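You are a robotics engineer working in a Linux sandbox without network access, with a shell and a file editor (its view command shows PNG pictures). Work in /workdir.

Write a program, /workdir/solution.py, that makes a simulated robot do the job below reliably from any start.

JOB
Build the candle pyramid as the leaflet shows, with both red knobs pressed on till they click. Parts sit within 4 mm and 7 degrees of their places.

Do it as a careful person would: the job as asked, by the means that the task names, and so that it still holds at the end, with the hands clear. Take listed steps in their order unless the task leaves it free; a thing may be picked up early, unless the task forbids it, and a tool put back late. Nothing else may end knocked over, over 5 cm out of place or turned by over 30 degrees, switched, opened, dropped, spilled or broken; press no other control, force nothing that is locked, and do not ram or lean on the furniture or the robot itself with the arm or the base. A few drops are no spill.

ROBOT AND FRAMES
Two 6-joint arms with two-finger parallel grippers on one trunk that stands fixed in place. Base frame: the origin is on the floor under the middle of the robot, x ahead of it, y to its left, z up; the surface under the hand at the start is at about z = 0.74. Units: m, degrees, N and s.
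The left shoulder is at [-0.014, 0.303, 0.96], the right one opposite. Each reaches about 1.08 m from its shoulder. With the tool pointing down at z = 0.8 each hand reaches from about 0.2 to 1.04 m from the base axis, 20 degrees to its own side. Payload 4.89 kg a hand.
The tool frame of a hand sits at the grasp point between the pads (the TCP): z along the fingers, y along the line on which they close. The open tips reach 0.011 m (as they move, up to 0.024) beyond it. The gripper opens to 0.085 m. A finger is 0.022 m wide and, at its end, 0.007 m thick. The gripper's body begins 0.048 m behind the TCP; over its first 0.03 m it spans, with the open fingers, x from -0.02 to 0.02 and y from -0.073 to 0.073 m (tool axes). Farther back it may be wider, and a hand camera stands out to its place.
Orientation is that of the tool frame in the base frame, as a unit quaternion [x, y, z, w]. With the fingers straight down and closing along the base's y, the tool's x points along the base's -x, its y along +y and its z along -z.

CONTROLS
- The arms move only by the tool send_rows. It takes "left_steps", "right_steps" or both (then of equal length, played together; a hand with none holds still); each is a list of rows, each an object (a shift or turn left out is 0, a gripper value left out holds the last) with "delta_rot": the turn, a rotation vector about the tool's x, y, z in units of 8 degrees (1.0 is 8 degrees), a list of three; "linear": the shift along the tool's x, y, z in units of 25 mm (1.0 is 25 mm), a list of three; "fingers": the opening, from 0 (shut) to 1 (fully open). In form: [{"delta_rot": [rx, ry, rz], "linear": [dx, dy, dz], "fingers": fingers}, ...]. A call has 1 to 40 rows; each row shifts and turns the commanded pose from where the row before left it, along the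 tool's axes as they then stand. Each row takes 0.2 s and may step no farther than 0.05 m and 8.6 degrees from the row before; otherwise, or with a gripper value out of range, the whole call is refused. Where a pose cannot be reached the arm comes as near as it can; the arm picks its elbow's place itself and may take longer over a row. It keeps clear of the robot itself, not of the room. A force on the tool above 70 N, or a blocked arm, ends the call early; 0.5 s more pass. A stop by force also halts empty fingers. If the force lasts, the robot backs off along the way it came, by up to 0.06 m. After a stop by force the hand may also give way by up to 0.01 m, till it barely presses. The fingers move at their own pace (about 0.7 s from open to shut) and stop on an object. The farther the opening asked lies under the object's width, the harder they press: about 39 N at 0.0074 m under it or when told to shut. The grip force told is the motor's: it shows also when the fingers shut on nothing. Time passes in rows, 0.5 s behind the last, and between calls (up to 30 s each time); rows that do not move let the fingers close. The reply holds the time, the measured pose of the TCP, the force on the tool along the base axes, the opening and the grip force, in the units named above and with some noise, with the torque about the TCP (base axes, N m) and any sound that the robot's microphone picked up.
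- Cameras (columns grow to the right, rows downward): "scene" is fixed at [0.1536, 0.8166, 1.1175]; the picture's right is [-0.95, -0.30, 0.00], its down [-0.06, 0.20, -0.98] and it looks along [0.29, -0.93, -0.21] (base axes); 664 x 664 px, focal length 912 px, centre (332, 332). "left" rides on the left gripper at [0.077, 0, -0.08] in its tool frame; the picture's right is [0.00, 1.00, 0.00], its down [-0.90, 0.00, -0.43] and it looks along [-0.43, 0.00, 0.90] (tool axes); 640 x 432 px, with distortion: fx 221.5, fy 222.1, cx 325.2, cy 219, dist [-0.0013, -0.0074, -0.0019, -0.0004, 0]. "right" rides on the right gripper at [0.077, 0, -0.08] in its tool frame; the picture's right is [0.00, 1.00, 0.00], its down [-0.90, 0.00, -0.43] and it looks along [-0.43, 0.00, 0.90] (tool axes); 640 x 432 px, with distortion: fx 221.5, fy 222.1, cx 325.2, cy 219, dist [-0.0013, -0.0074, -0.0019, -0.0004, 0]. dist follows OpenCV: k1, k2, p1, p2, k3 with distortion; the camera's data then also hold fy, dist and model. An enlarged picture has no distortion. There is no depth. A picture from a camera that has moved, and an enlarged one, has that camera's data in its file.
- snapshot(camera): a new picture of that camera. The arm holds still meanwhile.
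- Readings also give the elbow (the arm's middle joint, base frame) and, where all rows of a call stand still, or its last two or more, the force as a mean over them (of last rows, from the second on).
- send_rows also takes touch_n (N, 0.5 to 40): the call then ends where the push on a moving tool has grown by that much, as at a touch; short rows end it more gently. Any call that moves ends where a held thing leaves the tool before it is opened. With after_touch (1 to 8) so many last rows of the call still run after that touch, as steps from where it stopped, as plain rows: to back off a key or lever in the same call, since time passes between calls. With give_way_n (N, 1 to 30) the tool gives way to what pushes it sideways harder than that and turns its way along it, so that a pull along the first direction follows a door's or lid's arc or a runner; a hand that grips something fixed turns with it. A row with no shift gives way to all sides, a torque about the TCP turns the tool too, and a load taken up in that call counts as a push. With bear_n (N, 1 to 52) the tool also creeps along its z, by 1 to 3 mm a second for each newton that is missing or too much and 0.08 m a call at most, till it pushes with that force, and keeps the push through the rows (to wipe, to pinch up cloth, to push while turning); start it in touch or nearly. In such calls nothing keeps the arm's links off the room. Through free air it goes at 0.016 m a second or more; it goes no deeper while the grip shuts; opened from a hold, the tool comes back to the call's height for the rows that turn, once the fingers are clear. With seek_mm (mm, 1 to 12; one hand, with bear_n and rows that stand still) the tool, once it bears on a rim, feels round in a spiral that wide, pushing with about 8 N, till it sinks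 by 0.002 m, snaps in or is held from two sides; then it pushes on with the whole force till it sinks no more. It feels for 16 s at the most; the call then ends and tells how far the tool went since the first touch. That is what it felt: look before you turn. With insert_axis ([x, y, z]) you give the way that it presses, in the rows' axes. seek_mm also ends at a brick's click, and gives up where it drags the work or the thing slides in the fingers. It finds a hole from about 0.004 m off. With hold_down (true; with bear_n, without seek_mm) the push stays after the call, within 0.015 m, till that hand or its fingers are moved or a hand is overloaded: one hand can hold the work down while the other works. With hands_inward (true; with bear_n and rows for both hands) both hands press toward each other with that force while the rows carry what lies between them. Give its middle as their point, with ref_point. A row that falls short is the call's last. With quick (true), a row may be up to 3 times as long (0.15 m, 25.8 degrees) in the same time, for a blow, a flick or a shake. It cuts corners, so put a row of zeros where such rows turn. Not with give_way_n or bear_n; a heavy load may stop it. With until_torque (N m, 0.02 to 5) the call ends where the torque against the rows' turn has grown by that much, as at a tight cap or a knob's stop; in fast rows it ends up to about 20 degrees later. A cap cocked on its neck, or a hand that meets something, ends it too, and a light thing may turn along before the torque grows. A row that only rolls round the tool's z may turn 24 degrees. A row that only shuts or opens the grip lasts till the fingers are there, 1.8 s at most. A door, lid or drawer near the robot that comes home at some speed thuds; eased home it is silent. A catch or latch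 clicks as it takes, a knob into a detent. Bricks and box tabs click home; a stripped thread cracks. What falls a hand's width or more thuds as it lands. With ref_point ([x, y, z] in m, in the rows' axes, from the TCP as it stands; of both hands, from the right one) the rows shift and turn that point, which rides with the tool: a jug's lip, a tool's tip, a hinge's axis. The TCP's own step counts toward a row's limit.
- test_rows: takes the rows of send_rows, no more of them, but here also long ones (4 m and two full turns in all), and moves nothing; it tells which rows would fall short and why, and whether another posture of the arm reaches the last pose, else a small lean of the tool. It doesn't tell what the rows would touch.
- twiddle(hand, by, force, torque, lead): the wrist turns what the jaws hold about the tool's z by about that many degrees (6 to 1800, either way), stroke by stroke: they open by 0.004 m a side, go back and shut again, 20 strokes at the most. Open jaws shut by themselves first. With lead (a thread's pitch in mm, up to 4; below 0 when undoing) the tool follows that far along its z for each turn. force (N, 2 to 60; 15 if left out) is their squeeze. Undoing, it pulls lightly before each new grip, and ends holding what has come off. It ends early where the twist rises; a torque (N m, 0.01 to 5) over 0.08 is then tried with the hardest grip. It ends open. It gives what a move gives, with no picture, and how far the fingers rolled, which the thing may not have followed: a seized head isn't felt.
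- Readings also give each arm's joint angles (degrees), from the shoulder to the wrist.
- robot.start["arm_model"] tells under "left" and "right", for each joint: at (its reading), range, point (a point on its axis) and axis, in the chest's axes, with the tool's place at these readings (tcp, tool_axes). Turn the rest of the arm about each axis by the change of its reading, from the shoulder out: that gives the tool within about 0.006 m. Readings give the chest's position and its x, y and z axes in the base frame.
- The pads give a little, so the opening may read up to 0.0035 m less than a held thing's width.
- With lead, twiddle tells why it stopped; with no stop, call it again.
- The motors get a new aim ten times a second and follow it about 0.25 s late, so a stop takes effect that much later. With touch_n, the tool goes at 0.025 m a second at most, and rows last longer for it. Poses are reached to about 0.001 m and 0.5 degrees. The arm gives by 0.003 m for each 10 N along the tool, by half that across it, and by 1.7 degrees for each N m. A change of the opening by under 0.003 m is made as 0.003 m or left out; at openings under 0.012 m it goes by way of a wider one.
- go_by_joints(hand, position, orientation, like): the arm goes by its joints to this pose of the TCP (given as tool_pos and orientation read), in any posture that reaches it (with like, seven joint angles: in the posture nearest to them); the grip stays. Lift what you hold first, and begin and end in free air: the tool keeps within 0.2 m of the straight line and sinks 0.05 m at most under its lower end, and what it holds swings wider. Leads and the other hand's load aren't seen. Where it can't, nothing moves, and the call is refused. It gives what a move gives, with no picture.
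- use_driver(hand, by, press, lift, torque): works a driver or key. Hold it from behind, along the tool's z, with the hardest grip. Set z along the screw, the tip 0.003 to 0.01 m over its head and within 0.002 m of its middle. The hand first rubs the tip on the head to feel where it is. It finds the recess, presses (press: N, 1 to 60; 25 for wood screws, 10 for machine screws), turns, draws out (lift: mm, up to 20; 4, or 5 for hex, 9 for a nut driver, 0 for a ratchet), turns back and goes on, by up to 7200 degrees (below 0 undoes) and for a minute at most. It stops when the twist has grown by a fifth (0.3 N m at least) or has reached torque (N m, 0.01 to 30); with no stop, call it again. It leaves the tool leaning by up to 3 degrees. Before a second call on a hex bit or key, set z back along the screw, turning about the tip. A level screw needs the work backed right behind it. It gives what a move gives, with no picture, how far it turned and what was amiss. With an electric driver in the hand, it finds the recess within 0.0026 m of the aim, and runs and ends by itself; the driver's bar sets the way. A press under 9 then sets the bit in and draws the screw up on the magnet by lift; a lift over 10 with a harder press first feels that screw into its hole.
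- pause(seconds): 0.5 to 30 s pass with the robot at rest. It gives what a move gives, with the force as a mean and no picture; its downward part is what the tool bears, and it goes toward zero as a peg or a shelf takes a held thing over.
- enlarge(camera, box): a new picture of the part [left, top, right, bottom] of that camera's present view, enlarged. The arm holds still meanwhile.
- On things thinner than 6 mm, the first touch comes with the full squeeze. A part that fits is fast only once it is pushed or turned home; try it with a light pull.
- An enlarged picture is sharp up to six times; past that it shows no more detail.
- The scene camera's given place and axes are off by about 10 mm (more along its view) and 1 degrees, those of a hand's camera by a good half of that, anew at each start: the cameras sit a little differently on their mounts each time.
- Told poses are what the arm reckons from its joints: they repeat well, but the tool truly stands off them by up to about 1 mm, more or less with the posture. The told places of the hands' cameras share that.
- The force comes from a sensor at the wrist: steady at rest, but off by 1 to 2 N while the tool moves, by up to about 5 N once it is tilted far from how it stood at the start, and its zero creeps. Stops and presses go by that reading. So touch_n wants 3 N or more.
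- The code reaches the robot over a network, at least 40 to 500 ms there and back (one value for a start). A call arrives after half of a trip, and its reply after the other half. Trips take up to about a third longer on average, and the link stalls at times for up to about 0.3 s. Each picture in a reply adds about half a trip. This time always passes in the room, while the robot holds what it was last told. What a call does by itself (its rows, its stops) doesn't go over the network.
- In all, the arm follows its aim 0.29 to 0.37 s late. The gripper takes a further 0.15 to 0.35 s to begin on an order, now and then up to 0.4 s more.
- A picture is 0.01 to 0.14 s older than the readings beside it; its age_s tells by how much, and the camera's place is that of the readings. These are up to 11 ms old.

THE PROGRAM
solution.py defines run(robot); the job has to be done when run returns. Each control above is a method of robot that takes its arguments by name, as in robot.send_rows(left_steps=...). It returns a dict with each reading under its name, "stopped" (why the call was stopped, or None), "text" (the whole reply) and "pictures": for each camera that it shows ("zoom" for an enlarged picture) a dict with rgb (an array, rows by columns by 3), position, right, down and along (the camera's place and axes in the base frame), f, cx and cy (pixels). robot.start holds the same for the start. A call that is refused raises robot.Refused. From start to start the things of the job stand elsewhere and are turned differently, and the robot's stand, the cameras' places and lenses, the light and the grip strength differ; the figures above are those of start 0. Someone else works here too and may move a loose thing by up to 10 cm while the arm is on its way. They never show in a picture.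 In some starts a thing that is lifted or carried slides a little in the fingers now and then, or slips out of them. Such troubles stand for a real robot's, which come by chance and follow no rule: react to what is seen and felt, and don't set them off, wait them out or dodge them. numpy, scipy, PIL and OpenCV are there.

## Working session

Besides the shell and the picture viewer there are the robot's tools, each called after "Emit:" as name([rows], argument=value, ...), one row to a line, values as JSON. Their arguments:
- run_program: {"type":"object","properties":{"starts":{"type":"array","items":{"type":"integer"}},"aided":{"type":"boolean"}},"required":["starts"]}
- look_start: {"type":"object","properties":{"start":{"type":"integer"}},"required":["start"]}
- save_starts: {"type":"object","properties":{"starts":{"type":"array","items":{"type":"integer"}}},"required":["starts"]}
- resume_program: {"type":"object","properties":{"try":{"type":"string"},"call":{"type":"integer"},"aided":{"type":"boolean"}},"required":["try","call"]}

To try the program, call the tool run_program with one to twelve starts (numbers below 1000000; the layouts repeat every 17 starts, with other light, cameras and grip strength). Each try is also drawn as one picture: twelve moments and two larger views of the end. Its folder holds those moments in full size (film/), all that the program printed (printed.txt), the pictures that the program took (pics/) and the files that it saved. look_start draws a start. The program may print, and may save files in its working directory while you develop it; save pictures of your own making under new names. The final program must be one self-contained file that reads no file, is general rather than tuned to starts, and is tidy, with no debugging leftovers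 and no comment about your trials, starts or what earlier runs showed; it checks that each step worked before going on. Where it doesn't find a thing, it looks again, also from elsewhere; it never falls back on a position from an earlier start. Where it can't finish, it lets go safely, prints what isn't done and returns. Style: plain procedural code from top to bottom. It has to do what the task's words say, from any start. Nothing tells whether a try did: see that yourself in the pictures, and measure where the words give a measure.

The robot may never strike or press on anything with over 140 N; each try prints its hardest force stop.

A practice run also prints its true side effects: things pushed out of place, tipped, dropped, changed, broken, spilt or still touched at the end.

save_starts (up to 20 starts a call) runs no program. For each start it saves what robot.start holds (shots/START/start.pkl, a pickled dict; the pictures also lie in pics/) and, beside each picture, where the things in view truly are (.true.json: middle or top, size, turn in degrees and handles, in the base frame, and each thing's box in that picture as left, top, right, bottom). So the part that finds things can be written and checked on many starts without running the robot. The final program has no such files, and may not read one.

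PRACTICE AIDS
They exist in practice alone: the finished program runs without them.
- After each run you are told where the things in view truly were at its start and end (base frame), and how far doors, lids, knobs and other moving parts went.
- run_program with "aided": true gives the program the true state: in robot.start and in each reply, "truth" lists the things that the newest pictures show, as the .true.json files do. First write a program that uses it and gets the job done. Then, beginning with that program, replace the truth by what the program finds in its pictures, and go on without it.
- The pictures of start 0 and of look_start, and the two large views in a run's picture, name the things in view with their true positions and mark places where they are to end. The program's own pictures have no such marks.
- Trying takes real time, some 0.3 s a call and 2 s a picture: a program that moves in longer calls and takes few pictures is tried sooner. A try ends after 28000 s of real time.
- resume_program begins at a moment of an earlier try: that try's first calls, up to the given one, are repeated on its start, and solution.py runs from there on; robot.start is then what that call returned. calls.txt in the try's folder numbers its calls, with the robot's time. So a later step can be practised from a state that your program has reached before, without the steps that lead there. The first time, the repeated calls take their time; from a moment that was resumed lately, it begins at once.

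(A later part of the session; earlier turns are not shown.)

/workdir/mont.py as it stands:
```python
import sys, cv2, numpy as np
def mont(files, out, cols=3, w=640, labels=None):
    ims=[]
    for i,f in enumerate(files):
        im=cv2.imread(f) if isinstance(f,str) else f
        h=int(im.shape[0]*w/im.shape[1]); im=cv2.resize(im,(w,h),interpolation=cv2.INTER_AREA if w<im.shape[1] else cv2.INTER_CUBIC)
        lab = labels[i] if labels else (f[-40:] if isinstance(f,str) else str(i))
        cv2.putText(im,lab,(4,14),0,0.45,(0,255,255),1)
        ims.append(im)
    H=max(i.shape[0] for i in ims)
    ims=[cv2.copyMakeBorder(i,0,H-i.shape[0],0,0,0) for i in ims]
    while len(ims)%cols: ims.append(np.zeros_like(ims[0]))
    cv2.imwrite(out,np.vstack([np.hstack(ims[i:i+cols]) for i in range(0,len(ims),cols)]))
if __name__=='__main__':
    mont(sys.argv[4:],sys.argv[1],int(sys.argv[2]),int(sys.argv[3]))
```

```bash
cd /workdir; sed -n 1720,2114p solution.py
```

```text
    for rest in rests:
        depth = SUNK[kind] * MM if kind in SUNK and tilt(rest) < 8 else 0
        if fly_to_any(robot, hand, [within_reach(hand, raised(rest @ inv(part['grip']), depth + 0.025))]):
            break
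    else:
        raise Trouble(f'there is no way to put the {kind} down')
    measure_grip(robot, hand, part)
    if not insert(robot, part, rest, depth):
        lower(robot, part, rest, hover(robot, part, rest, depth))
    let_go(robot, part)
    part.update(loose_part(kind, part['pose']), relaid=part.get('relaid', 0) + 1)


def put_back(robot, part):
    """Puts the held part back where it came from, or else on a clear spot of the table."""
    tree, cloth = obstacles(), cKDTree(world['cloth'])
    rests = [part['came_from']] + [spun(rest, a) for rest in resting_places(part) for a in range(0, 360, 30)]
    rests = (rest for rest in rests if placing_risk(part, rest, 0, 0.005, tree, cloth) < np.inf)
    set_down(robot, part, itertools.chain(itertools.islice(rests, 12), [part['came_from']]))


def push_home(robot, hand, part):
    """Presses on the top of a seated part with the shut finger tips."""
    top, tree, balls = carry(part['pose'], (TIGHT[part['kind']] * MM + 0.008) * Z), obstacles(part), hand_balls(0.0)
    yaw = heading(top - shoulder[hand])
    poses = [frame(top, pointing(yaw, lean, roll)) @ frame(-finger_reach(0) * Z)
             for lean in (0, 10, 20, 30) for roll in range(-150, 151, 30)]
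    poses = [pose for pose in poses if reachable(hand, pose) and gaps(hand, raised(pose, -0.016), balls, tree).min() > 0.002]
    if not poses:
        raise Trouble(f"there is no room to press the {part['kind']} home")
    above = min(poses, key=lambda pose: posture_change(hand, pose) + 10 * angle_between(pose[:3, 2], -Z))
    preset(robot, hand, 0)
    fly(robot, hand, raised(above, 0.02))
    settle(robot, hand, above)
    sounds.clear()
    go(robot, hand, raised(above, -0.012), step=0.002, rest=1, touch_n=5)
    press(robot, hand, 0.012, 52 if part['kind'] == 'knob' else 42)
    part.update(pressed=part['pressed'] + 1, clicked=part['clicked'] or clicked())
    go(robot, hand, raised(above, 0.02), step=0.01)
    preset(robot, hand, 0.06)


def nudge(robot, part):
    """Pushes a part that lies where the fingers cannot get round it a little way into the open."""
    plan = choose_nudge(part)
    if not plan:
        raise Trouble(f"the {part['kind']} cannot be got at")
    hand, first, stroke, shift = plan
    make_room(robot, hand)
    preset(robot, hand, 0)
    fly(robot, hand, raised(first, 0.04))
    if go(robot, hand, first, step=0.005, rest=1, touch_n=6):
        go(robot, hand, raised(command[hand], 0.002), step=0.002)
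    go(robot, hand, shifted(command[hand], stroke), step=0.003, rest=1, touch_n=8)
    part['pose'] = shifted(part['pose'], shift + ((command[hand] - first)[:3, 3] - stroke) * [1, 1, 0])
    go(robot, hand, raised(shifted(command[hand], -0.004 * unit(stroke)), 0.04), step=0.005)


def retreat(robot, hand):
    """Draws a hand straight up out of the work; a load is kept low."""
    command[hand] = reading[hand]['pose']
    if not held(hand) and reading[hand]['width'] > 0.003 and reading[hand]['squeeze'] > 8:
        set_fingers(robot, hand, reading[hand]['width'] + 0.012)
    above = [raised(command[hand], rise) for rise in np.arange(0.02 if held(hand) else 0.98 - command[hand][2, 3], 0, -0.02)]
    above = [pose for pose in above if apart(off_wall(hand, pose), within_reach(hand, pose)) < 0.005]
    if above:
        go(robot, hand, within_reach(hand, above[0]), step=0.005, touch_n=20)
    if not held(hand) and abs(reading[hand]['width'] - 0.06) > 0.01:
        set_fingers(robot, hand, 0.06)


def free_hand(robot, hand):
    """Takes a hand out of the work, and puts down what it holds."""
    retreat(robot, hand)
    if held(hand):
        put_back(robot, held(hand))
        retreat(robot, hand)


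# ---------------------------------------------------------------- building

# The seats in the leaflet's order: what goes there, what it goes into or onto, its place (on the turntable, or else on
# the base) and how deep it goes (mm).
SEATS = [(('turntable',), 'base', (0, 0, -8), 10),
         *[(FIGURES, 'turntable', (x, y, 12), 7) for x, y in NICHES],
         *[(('candle',), 'base', (x, y, -11), 12.4) for x, y in CUPS],
         *[(('pillar',), 'base', (x, y, -10), 10) for x, y in POSTS],
         (('spindle',), 'turntable', (0, 0, 19), 20),
         (('beam',), 'pillar', (0, 0, 100), 22),
         *[(('knob',), 'pillar', (x, y, 112), 10) for x, y in POSTS],
         (('wheel',), 'spindle', (0, 0, 137), 14)]
# The parts that may need a push, with the height of their tops (mm).
TIGHT = {'candle': 63, 'pillar': 132, 'spindle': 140, 'knob': 21}


def open_seats():
    return [seat for seat in SEATS if all(part['seat'] != seat for part in built())]


def pose_of(seat):
    _, host, spot, _ = seat
    pose = built(host)[0]['pose'] if host == 'turntable' and built(host) else raised(world['base'], -0.008 * (host == 'turntable'))
    return frame(carry(pose, np.multiply(spot, MM)), turn(Z, heading(pose[:3, 0])))


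def seated(kind, seat):
    """What is noted of a part as it comes into a seat."""
    floor = pose_of(seat)[2, 3] + seat[3] * MM * (kind in SUNK)
    return dict(kind=kind, seat=seat, floor=floor, clicked=False, pressed=0, righted=0)


def home_of(part):
    """The pose in its seat that is nearest to a part's present one."""
    seat = pose_of(part['seat'])
    off = heading(part['pose'][:3, 0]) - heading(seat[:3, 0])
    return spun(seat, off - wrap(off, PERIOD[part['kind']]) if part['kind'] in PERIOD else off)


def errors_of(part):
    """How far a part's middle is beside and above its place (mm), and how far the part is turned from it (degrees)."""
    home, middle = home_of(part), middle_of(part['kind'])
    x, y, z = (carry(part['pose'], middle) - carry(home, middle)) / MM
    return np.hypot(x, y), z, swivel(home, part['pose'])


def leeway():
    """How far (mm) a part may seem to be beside its place. Once the beam is on, it holds the rods upright."""
    return 4 if built('beam') else 2.7


def sits_well(part):
    aside, above, turned = errors_of(part)
    return aside < leeway() and abs(above) < 2.5 and turned < 4.5


def measure_seat(robot, hand, near, seat):
    """Looks at what a seat is in or on, and gives the seat's pose."""
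    host, depth, target = seat[1], seat[3] * MM, pose_of(seat)
    if host == 'base':
        measure_base(robot, hand, near, target[:3, 3] + depth * Z)
        return pose_of(seat)
    if host == 'turntable':
        if not inspect(robot, hand, near, built(host)[0], 1.5):
            raise Trouble('the turntable is not where it was')
        return pose_of(seat)
    rods = built('pillar') if seat[0] == ('beam',) else [min(built(host), key=lambda rod: apart(rod['pose'], target))]
    tops = [measure_top(robot, hand, near, rod) for rod in rods]
    off = wrap(heading(tops[0] - tops[1]) - heading(target[:3, 0]), 180) if len(tops) == 2 else 0
    return spun(frame(np.mean(tops, 0) - depth * Z, target[:3, :3]), off)


def line_up(robot, part, seat):
    """Carries the held part over its seat and measures both; gives the stages of the way in as poses and depths, and the turn."""
    hand, kind, depth = part['hand'], part['kind'], seat[3] * MM
    for _ in range(3):
        turned, height = choose_turn(part, pose_of(seat), depth), depth + (0.05 if kind == 'beam' else 0.02)
        over = within_reach(hand, raised(spun(pose_of(seat), turned) @ inv(part['grip']), height))
        fly(robot, hand, over)
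        target = spun(measure_seat(robot, hand, over, seat), turned)
        stages = [(target, depth)]
        if kind == 'beam':
            stages.insert(0, (frame(measure_top(robot, hand, over, built('spindle')[0]) - 0.010 * Z, target[:3, :3]), 0.010))
        fly(robot, hand, over)
        if not measure_grip(robot, hand, part):
            raise Trouble(f'the {kind} cannot be made out in the fingers')
        if room_for(part, target, depth):
            return stages, turned
    raise Trouble(f'there is no room to put the {kind} in')


def place(robot, part, seat):
    """Puts the held part into its seat and lets go."""
    for _ in range(3):
        stages, turned = line_up(robot, part, seat)
        if all(insert(robot, part, *stage) for stage in stages):
            break
    else:
        raise Trouble(f"the {part['kind']} does not go in")
    part.update(seated(part['kind'], seat), clicked=clicked())
    let_go(robot, part)
    part['pose'] = spun(stages[-1][0], -turned)


def straighten(robot, hand, part):
    """Grips a part that is askew in its seat and sets it right."""
    plan, floor, home = choose_grasp(part, part['pose'], 0, hands=[hand]), part['floor'], home_of(part)
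    part['righted'] += 1
    if not plan:
        return
    seize(robot, part, plan)
    part['floor'] = floor
    measure_grip(robot, hand, part)
    seat, idle = part.pop('seat'), push(hand, 0)
    go(robot, hand, raised(home @ inv(part['grip']), max(0, (part['pose'] - home)[2, 3])), step=0.002, rest=2, touch_n=15)
    if part['kind'] in FIGURES:
        dip(robot, part, home, seat[3] * MM, idle)
    else:
        lower(robot, part, home, idle)
    let_go(robot, part)
    part.update(seat=seat, pose=home)


def follow_turntable(part):
    """Keeps the turntable and the figures on it together, after one of them has been measured."""
    if part['kind'] in FIGURES:
        turntable, spot = built('turntable')[0], part['seat'][2]
        x, y, z = carry(inv(turntable['pose']), part['pose'][:3, 3]) / MM
        off, play = wrap(heading((x, y)) - heading(spot)), 2.5 + 0.2 * min(tilt(part['pose']), 20)
        if 5 < abs(off) < 60 and abs(np.hypot(x, y) - np.hypot(*spot[:2])) < 3 and abs(z - spot[2]) < play:
            turntable['pose'] = spun(turntable['pose'], off)
    for figure in built(*FIGURES):
        if figure is not part:
            figure['pose'] = home_of(figure)


def secure(robot, hand, part):
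    """Looks how a part sits in its seat, and presses it home or sets it right as long as there is need and hope."""
    kind = part['kind']
    while True:
        near = command[hand] if apart(command[hand], part['pose']) < 0.05 else lookout(hand, part)
        there = inspect(robot, hand, near, part, 2)
        if kind in ('turntable', *FIGURES):
            follow_turntable(part)
        elif there and part['seat'][1] == 'base' and not sits_well(part):
            pose = part['pose']
            measure_base(robot, hand, near, pose[:3, 3])
            part['pose'] = pose
        aside, above, _ = errors_of(part)
        if not there or apart(part['pose'], home_of(part)) > 0.006 or above > part['seat'][3] - 1 or tilt(part['pose']) > 20:
            del part['seat']
            if not there:
                forget(part)
            raise Trouble(f'the {kind} is not in its seat')
        if kind in TIGHT and aside < leeway() and part['pressed'] < 2 and (above > 2 or kind == 'knob' and not part['clicked']):
            push_home(robot, hand, part)
        elif not sits_well(part) and part['righted'] < 3 and not (kind in ('pillar', 'spindle') and built('beam')):
            straighten(robot, hand, part)
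        else:
            return


def recheck(robot, hand, part):
    """Secures a part; one that has left its seat is a loose part again."""
    try:
        secure(robot, hand, part)
    except Trouble:
        if 'seat' in part:
            raise


def review(robot):
    """Looks at all that is built from three sides, sees to the parts that do not sit well, and gives the views."""
    hand = nearer_hand(world['base'])
    make_room(robot, hand)
    views = list(round_base(robot, hand, ((-90, 0, 0.26, 0), (0, 20, 0.28, 0), (90, 0, 0.26, 0))))
    views = [dict(view, near=depth_map(view, built())) for view in views]
    pose, share = fit(slabs()[0], views, (2, 2, 1, 0.15, 0.15, 1))
    if share < 0.4:
        raise Trouble('the base is not where it was')
    move_base(pose)
    for part in built('wheel') or sorted(built(), key=lambda part: (part['kind'] not in FIGURES, SEATS.index(part['seat']))):
        others = [thing for thing in parts if thing is not part]
        pose, share = refit(part, [dict(view, near=depth_map(view, others)) for view in views], 2)
        silent = part['kind'] == 'knob' and not part['clicked'] and part['pressed'] < 2
        if share < 0.45 or silent or not sits_well(dict(part, pose=pose)):
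            recheck(robot, hand, part)
    return views


def adopt(robot, views):
    """Looks for parts that have dropped into their seats, and counts them as built."""
    for seat, kind in [(seat, kind) for seat in open_seats() for kind in seat[0]]:
        if seat in open_seats() and len(built(kind)) < COUNT[kind] and (seat[1] == 'base' or built(seat[1])):
            part, shown = seated(kind, seat), [dict(view, near=depth_map(view, built())) for view in views]
            starts = [dict(part, pose=raised(pose_of(seat), up * MM)) for up in np.arange(0, seat[3], 5)]
            part['pose'], share = best_fit([refit(start, shown, 3) for start in starts])
            if share > 0.55 and errors_of(part)[0] < 8:
                parts[:] = [kept for kept in parts if 'seat' in kept or apart(kept['pose'], part['pose']) > 0.02] + [part]
                recheck(robot, nearer_hand(world['base']), part)


def choose_way(part, seat):
    """The plan for a part, and the resting place that it leads to if the part has to be gripped anew."""
    target, depth = pose_of(seat), seat[3] * MM
    plan = choose_grasp(part, target, depth) if seat == open_seats()[0] else None
    cost = plan['cost'] + 4 * (part['kind'] == 'knob' and tilt(part['pose']) > 20) if plan else np.inf
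    rest, relay = choose_relay(part, target, depth, cost + 0.5) if cost > 3.4 + 0.8 * part.get('relaid', 0) else (None, None)
    return (rest, relay) if relay else (None, plan)


def size_up(robot, part, seat):
    """Looks at a loose part with the hand that is to take it; gives what choose_way gives."""
    looked = []
    while True:
        rest, plan = choose_way(part, seat)
        hand = plan['hand'] if plan else nearer_hand(part['pose'])
        make_room(robot, hand)
        if hand in looked:
            return rest, plan
        looked.append(hand)
        preset(robot, hand, 0.06)
        near = within_reach(hand, raised(plan['pick'], plan['rise'] + 0.01)) if plan else lookout(hand, part)
        if not inspect(robot, hand, near, part, 4):
            mistaken.append(part)
            raise Trouble(f"the {part['kind']} is not where it was")


def fetch(robot, seat):
    """Takes a part that has fallen onto the base, or else the easiest for a seat.

    It gives the part, and the place to lay it if it cannot go in yet.
    """
    def ease(part):
        plan = choose_grasp(part, pose_of(seat), seat[3] * MM)
        return part['kind'] == 'tree', plan['cost'] if plan else np.inf
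    loose = [part for part in parts if 'seat' not in part]
    strays = [part for part in loose if apart(part['pose'] @ frame(middle_of(part['kind'])), world['base']) < 0.095]
    choice = [part for part in loose if part['kind'] in seat[0]]
    if not choice:
        raise Trouble(f"no {' or '.join(seat[0])} was found")
    part = strays[0] if strays else min(choice, key=ease)
    seat = next(seat for seat in open_seats() if part['kind'] in seat[0])
    for nudges in itertools.count():
        rest, plan = size_up(robot, part, seat)
        if plan and (plan['cost'] < 7 or nudges > 1 or not choose_nudge(part)):
            break
        if nudges == 4:
            raise Trouble(f"the {part['kind']} cannot be taken")
        nudge(robot, part)
    failed.append((part['kind'], plan['hand'], plan['pick']))
    seize(robot, part, plan)
    go(robot, plan['hand'], raised(plan['pick'], plan['rise']), step=0.008)
    return part, rest


def fill(robot, seat):
    """Does the next step toward filling a seat."""
    for host in {part['seat'][1] for part in built()} - {'base'}:
        if len(built(host)) < COUNT[host]:
            raise Trouble(f'a {host} has come loose under other parts')
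    part, rest = fetch(robot, seat)
    hand = part['hand']
    if rest is not None:
        set_down(robot, part, [spun(rest, part['turned'])])
    else:
        place(robot, part, seat)
        for placed in [part] + [figure for figure in built(*FIGURES) if figure is not part and part['kind'] in FIGURES]:
            secure(robot, hand, placed)
    failed.pop()
    if world.pop('thud', False):
        raise Trouble('something was heard to fall')


def take_stock(robot, attempt):
    """Frees both hands, checks what is built, and finds all other parts."""
    for hand in HANDS:
        free_hand(robot, hand)
    world.pop('thud', None)
    views = survey(robot, attempt)
    close = review(robot) if built() else []
    if close:
        adopt(robot, close)
    parts[:] = built()
    find_all([sifted(view) for view in views], close)


def finish(robot):
    """Puts down what a hand still holds, and takes both hands clear."""
    for hand in HANDS:
        try:
            free_hand(robot, hand)
            park(robot, hand)
        except (Trouble, robot.Refused) as trouble:
            print(f'The {hand} hand could not be put away: {trouble}.')


def run(robot):
    wake(robot)
    setbacks = []
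    while len(setbacks) < 20 and setbacks.count(len(built())) < 6:
        try:
            take_stock(robot, len(setbacks))
            while open_seats():
                if open_seats()[0][0] in (('spindle',), ('wheel',)):
                    review(robot)
                fill(robot, open_seats()[0])
            break
        except (Trouble, robot.Refused) as trouble:
            print(f'Setback: {trouble}.')
            setbacks.append(len(built()))
    finish(robot)
    undone = [' or '.join(seat[0]) + ' not in place' for seat in open_seats()]
    undone += [part['kind'] + ' askew' for part in built() if not sits_well(part)]
    undone += ['no click heard from a knob' for part in built('knob') if not part['clicked']]
    print('Not done: ' + ', '.join(undone) + '.' if undone else 'The pyramid is built.')
```

```bash
cd /workdir; P=runs/067_start1012/pics; python3 mont.py v/a.png 6 260 $(for n in 187 191 194 197 202 205 217 231 234 248 252 255 278 282 285 288 342 345 401 404 456 459 512 515 565 568 622 625 630 633; do echo $P/${n}_zoom.png; done); grep -n -i "thud\|heard" runs/067_start1012/calls.txt | head -30; head -5 runs/067_start1012/calls.txt
```

```text
1 1.6 s send_rows
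2 3.3 s send_rows
3 3.5 s enlarge
4 4.4 s test_rows
5 7.4 s send_rows
```

View /workdir/v/a.png

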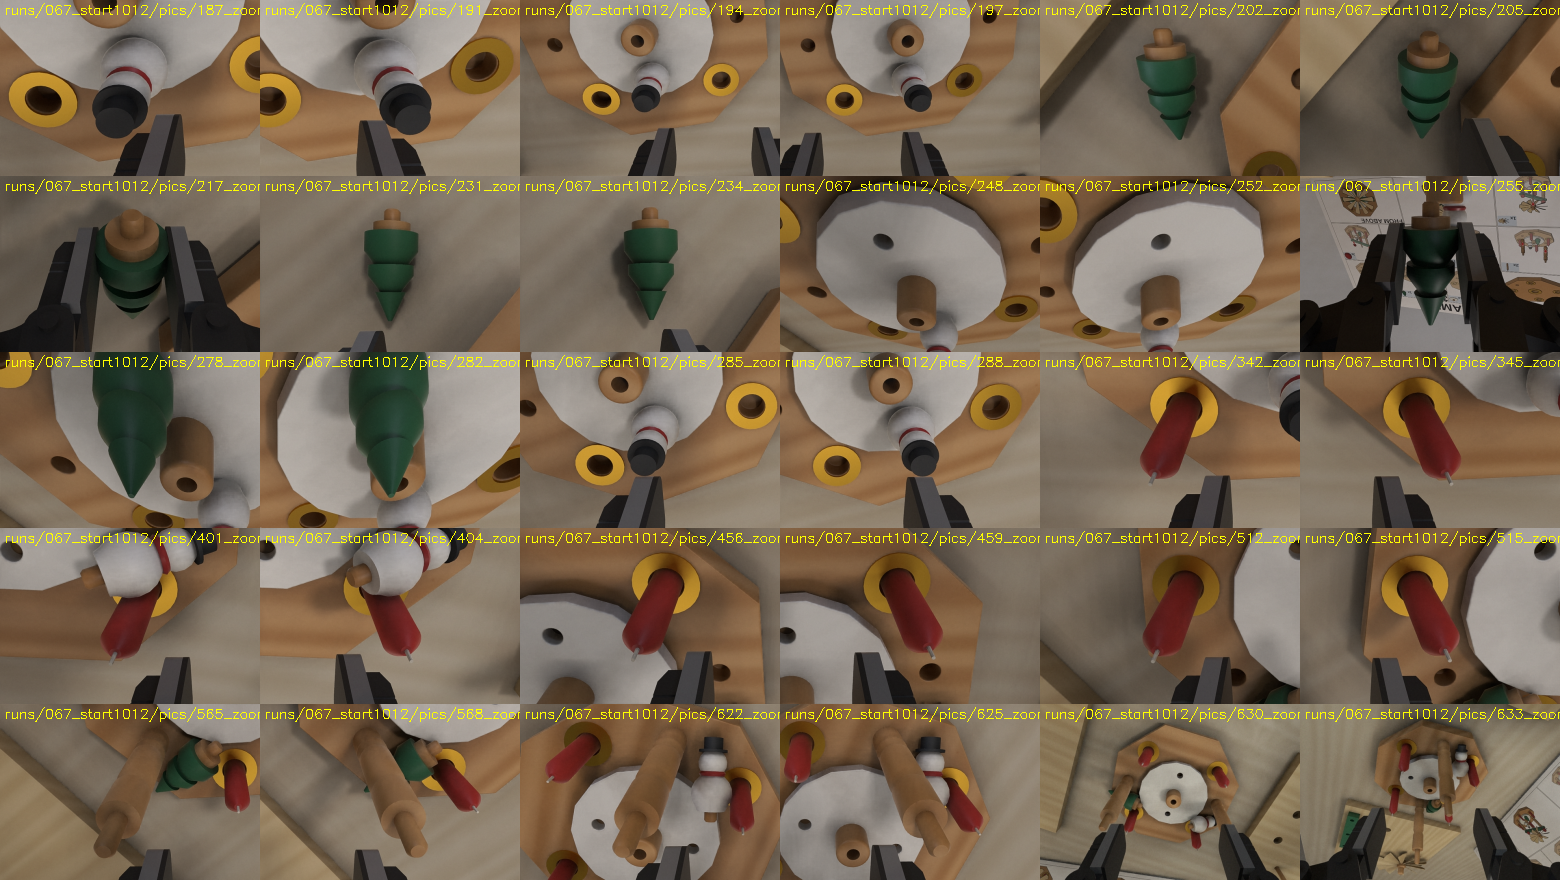

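```bash
cd /workdir; P=runs/067_start1012/pics; python3 mont.py v/a.png 4 400 $(for n in 310 313 317 342 345 350 353 366 370 373 401 404 425 428 630 636; do echo $P/${n}_zoom.png; done); sed -n '/^34[0-9] /,/^405 /p' runs/067_start1012/calls.txt | tr '\n' ';'; ls runs/067_start1012/film; cat dev/st2.py
```

```text
340 508.9 s send_rows;341 510.5 s send_rows;342 512.0 s send_rows;343 513.6 s send_rows;344 515.2 s send_rows;345 516.8 s send_rows;346 518.4 s send_rows;347 519.9 s send_rows;348 521.5 s send_rows;349 523.1 s send_rows;350 524.7 s send_rows;351 526.3 s send_rows;352 527.9 s send_rows;353 529.5 s send_rows;354 531.1 s send_rows;355 532.5 s send_rows;356 534.0 s send_rows;357 535.8 s send_rows;358 536.0 s test_rows;359 538.3 s send_rows;360 538.5 s enlarge;361 538.8 s test_rows;362 541.3 s send_rows;363 541.5 s enlarge;364 546.4 s send_rows;365 546.6 s test_rows;366 549.0 s send_rows;367 549.1 s enlarge;368 549.4 s test_rows;369 550.9 s send_rows;370 551.0 s enlarge;371 555.0 s send_rows;372 555.2 s test_rows;373 557.0 s send_rows;374 559.9 s send_rows;375 561.3 s send_rows;376 562.7 s send_rows;377 564.2 s send_rows;378 566.2 s send_rows;379 566.6 s test_rows;380 568.8 s send_rows;381 569.2 s test_rows;382 570.8 s send_rows;383 570.9 s enlarge;384 572.0 s test_rows;385 575.0 s send_rows;386 575.1 s enlarge;387 575.5 s test_rows;388 576.9 s send_rows;389 577.0 s enlarge;390 578.6 s send_rows;391 580.0 s send_rows;392 581.6 s send_rows;393 583.1 s send_rows;394 584.7 s send_rows;395 586.3 s send_rows;396 587.9 s send_rows;397 589.4 s send_rows;398 591.0 s send_rows;399 592.6 s send_rows;400 594.2 s send_rows;401 595.7 s send_rows;402 597.3 s send_rows;403 598.9 s send_rows;404 600.5 s send_rows;405 602.0 s send_rows;00_0s.png
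01_53s.png
02_92s.png
03_181s.png
04_289s.png
05_402s.png
06_611s.png
07_797s.png
08_993s.png
09_1256s.png
10_1486s.png
11_1850s.png
import glob,re,sys
rows=[]
for f in sorted(glob.glob(sys.argv[1]+'/log.txt')):
    L=open(f).read().split('\n'); plan=None
    for i,l in enumerate(L):
        m=re.search(r"\] (tree|snowman) \(.*\) (left|right) \('slant', (\d+)",l)
        if m: plan=m.groups()
        if '  dip ' in l and plan:
            nx=[]
            for k in L[i+1:i+22]:
                if '  dip ' in k or "'slant'" in k or 'TROUBLE' in k: break
                if 'seated' in k: nx.append(k.split('seated')[1].split()[:2])
            if not nx: continue
            off=re.search(r'dip (\[.*?\])',l).group(1); last=l.split()[-2:]
            rows.append((plan[0],f[:12],plan[1][0],plan[2],off,' '.join(last),' '.join(a[0]+b[0] for a,b in nx)))
for k in ('tree','snowman'):
    R=[r for r in rows if r[0]==k]; print(k,len(R),'popped',sum(r[-1][1]=='F' for r in R),'other popped',sum(r[-1][4:]=='F' for r in R))
    for r in R:
        if k=='tree' or 'F' in r[-1]: print(*r[1:],'<<<'*('F' in r[-1]))
```

View /workdir/v/a.png

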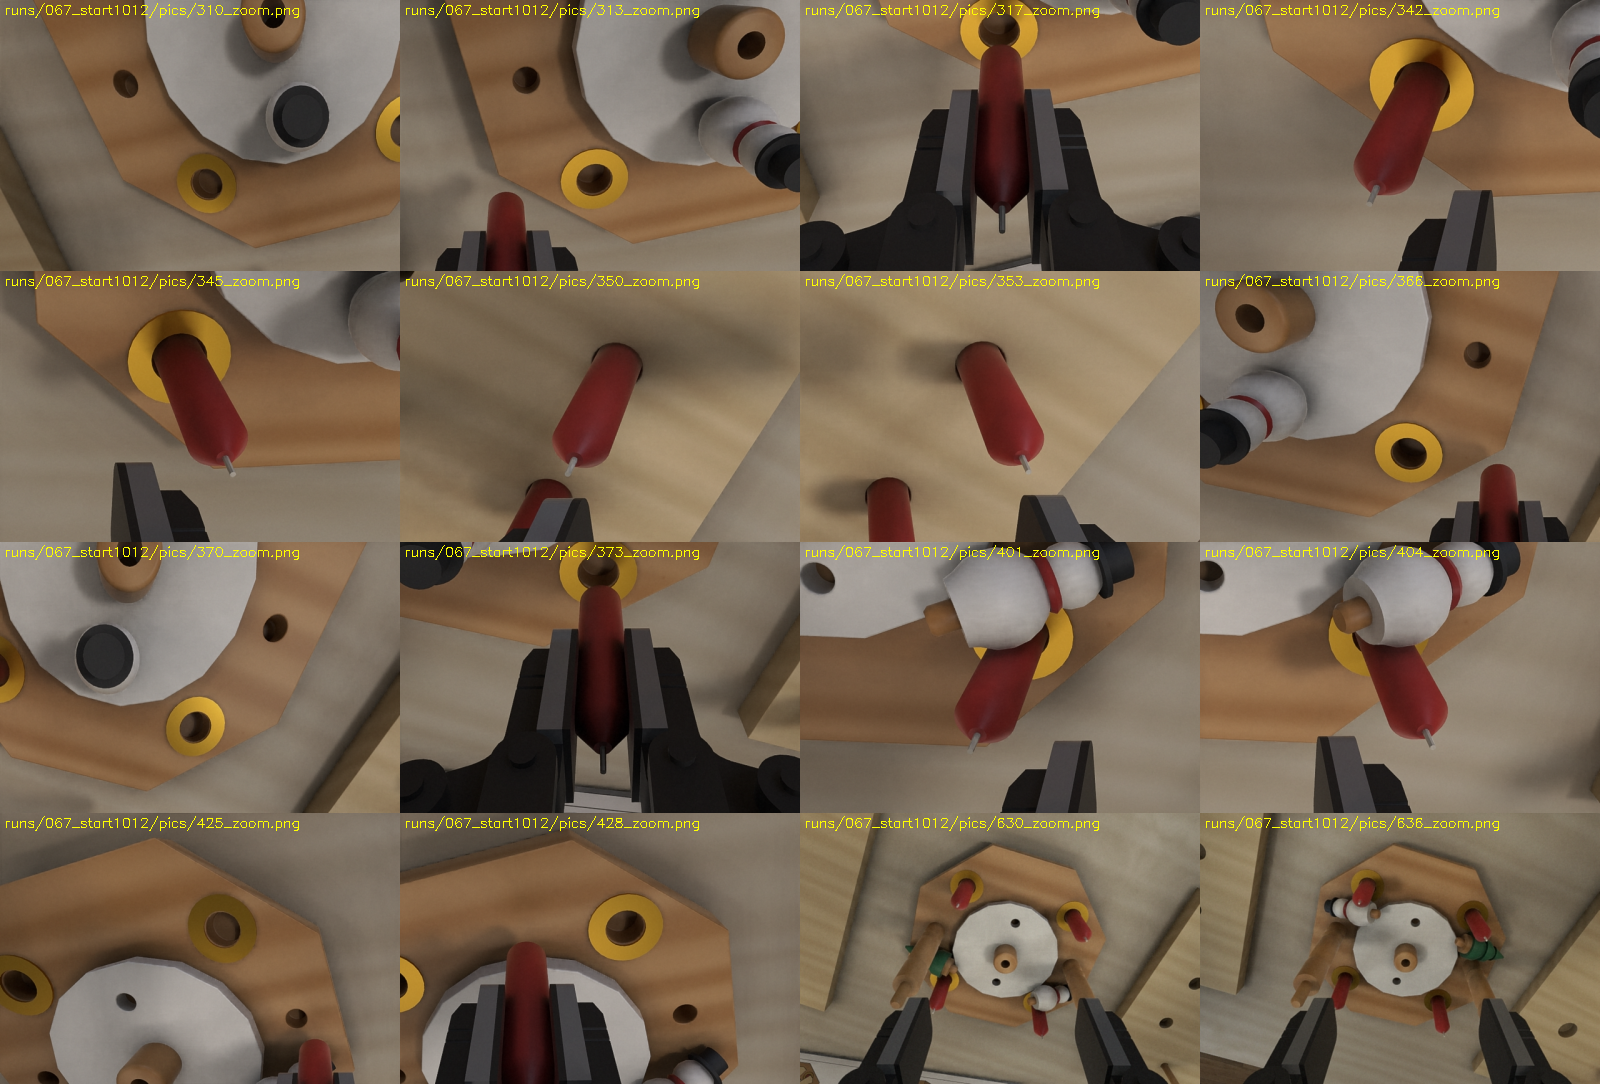

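```bash
cd /workdir; P=runs/067_start1012/pics; python3 mont.py v/a.png 6 260 $(for n in 665 668 681 684 687 690 702 713 716 735 738 741 746 758 761 764 792 795 809 812 815 818 835 838 841 844 850 883 887 890 1001 1004 1010 1013; do echo $P/${n}_zoom.png; done); cat dev/dev.py; cat dev/build.sh; cat dev/final.py
```

```text
import pickle, time, os, base64, traceback
np.set_printoptions(precision=2, suppress=True, linewidth=200)
T0 = [time.time(), 0.0, 0, 0]
LAST = [None]
twists = []
RESUME = None
LOGF = open('log.txt', 'w')
def heard(): return [l for l in LAST[0]['text'].split('\n') if 'heard' in l]
def log(*a):
    print(f'[{T0[1]:.0f}|{T0[3]}]', *[round(float(x), 2) if isinstance(x, (float, np.floating)) else x for x in a], file=LOGF, flush=True)
_look, _note, _run, _take_stock = look, note, run, take_stock
def note(reply):
    T0[1] = reply['time']; LAST[0] = reply; return _note(reply)
def look(robot, hand, points=None, thing=None, margin=0.012):
    v = _look(robot, hand, points, thing, margin); T0[2] += 1; v['n'] = T0[2]
    d = {k: x for k, x in v.items() if k != 'image'}
    d.update(world={k: x for k, x in world.items() if k not in ('cloth', 'table')}, parts=[dict(p) for p in parts], table=dict(table_colour), time=T0[1], thing=thing and dict(thing), mounts=dict(mount))
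    cv2.imwrite(f'v{T0[2]:03d}.png', robot.last['pictures']['zoom']['rgb'][:, :, ::-1]); pickle.dump(d, open(f'v{T0[2]:03d}.pkl', 'wb'))
    return v
STATE = ('command', 'reading', 'shoulder', 'lens', 'mount', 'table_colour', 'world', 'parts', 'failed', 'mistaken', 'offsets')
STOP = 99
class Done(Exception): pass
def checkpoint():
    if len(built()) >= STOP: raise Done
    pickle.dump(({k: globals()[k] for k in STATE}, T0), open(f'state{T0[3]}.pkl', 'wb'))
def take_stock(robot, attempt):
    if RESUME is None or attempt: return _take_stock(robot, attempt)
    S, t = min((pickle.loads(base64.b64decode(r)) for r in RESUME), key=lambda s: abs(s[1][1] - robot.start['time']) + 1000 * np.abs(s[0]['reading']['left']['pose'][:3, 3] - robot.start['left_tool_pos']).sum() + 1000 * np.abs(s[0]['reading']['right']['pose'][:3, 3] - robot.start['right_tool_pos']).sum()); T0[1:] = t[1:]
    for k in S:
        if isinstance(S[k], dict): globals()[k].update(S[k])
        else: globals()[k][:] = S[k]
    for p in parts:
        if 'seat' in p: p['seat'] = next(s for s in SEATS if s[0] == p['seat'][0] and s[2][:2] == p['seat'][2][:2]); p.setdefault('clicked', False); p.setdefault('pressed', 0); p.setdefault('righted', 0)
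    world['calibrated'] = list(HANDS)
_wake = wake
def wake(robot):
    if RESUME is None: _wake(robot)
class Counted:
    def __init__(s, r): s.r, s.start, s.Refused = r, r.start, r.Refused
    def __getattr__(s, name):
        def call(**k):
            s.last = getattr(s.r, name)(**k); T0[3] += 1; return s.last
        return call
def run(robot):
    try: _run(Counted(robot))
    except Done: log('STOPPED')
    except Exception: log('CRASH', traceback.format_exc()); raise
    finally: log('real', time.time() - T0[0])
def truly(name='turnt', key='tilt'):
    t = [t for t in LAST[0].get('truth', []) if name in t['name']]
    return t[0].get(key) if t else ''
#!/bin/bash
cd /workdir/dev
cat [a-k]_*.py dev.py $@ > ../solution.py
python3 -m py_compile ../solution.py && wc -l ../solution.py
import glob,re,sys
s=''.join(open(f).read() for f in sorted(glob.glob('/workdir/dev/[a-k]_*.py')))
out=[]
for l in s.split('\n'):
    t=l.strip()
    if t.startswith('log(') or re.match(r'if .*: log\(',t) or t=='checkpoint()' or t.startswith('twists.'): continue
    out.append(l)
s='\n'.join(out)
s=s.replace("    touched = go(robot, part['hand'], raised(seat @ inv(part['grip']), -0.003)","    go(robot, part['hand'], raised(seat @ inv(part['grip']), -0.003)")
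s=re.sub(r'\n+(?=# -{20})','\n\n\n',s).rstrip()+'\n'
assert 'log(' not in s.replace('np.log(','')
open(sys.argv[1] if len(sys.argv)>1 else '/workdir/solution.py','w').write(s)
print(len(s.split('\n')),'lines; longest',max(map(len,s.split('\n'))))
```

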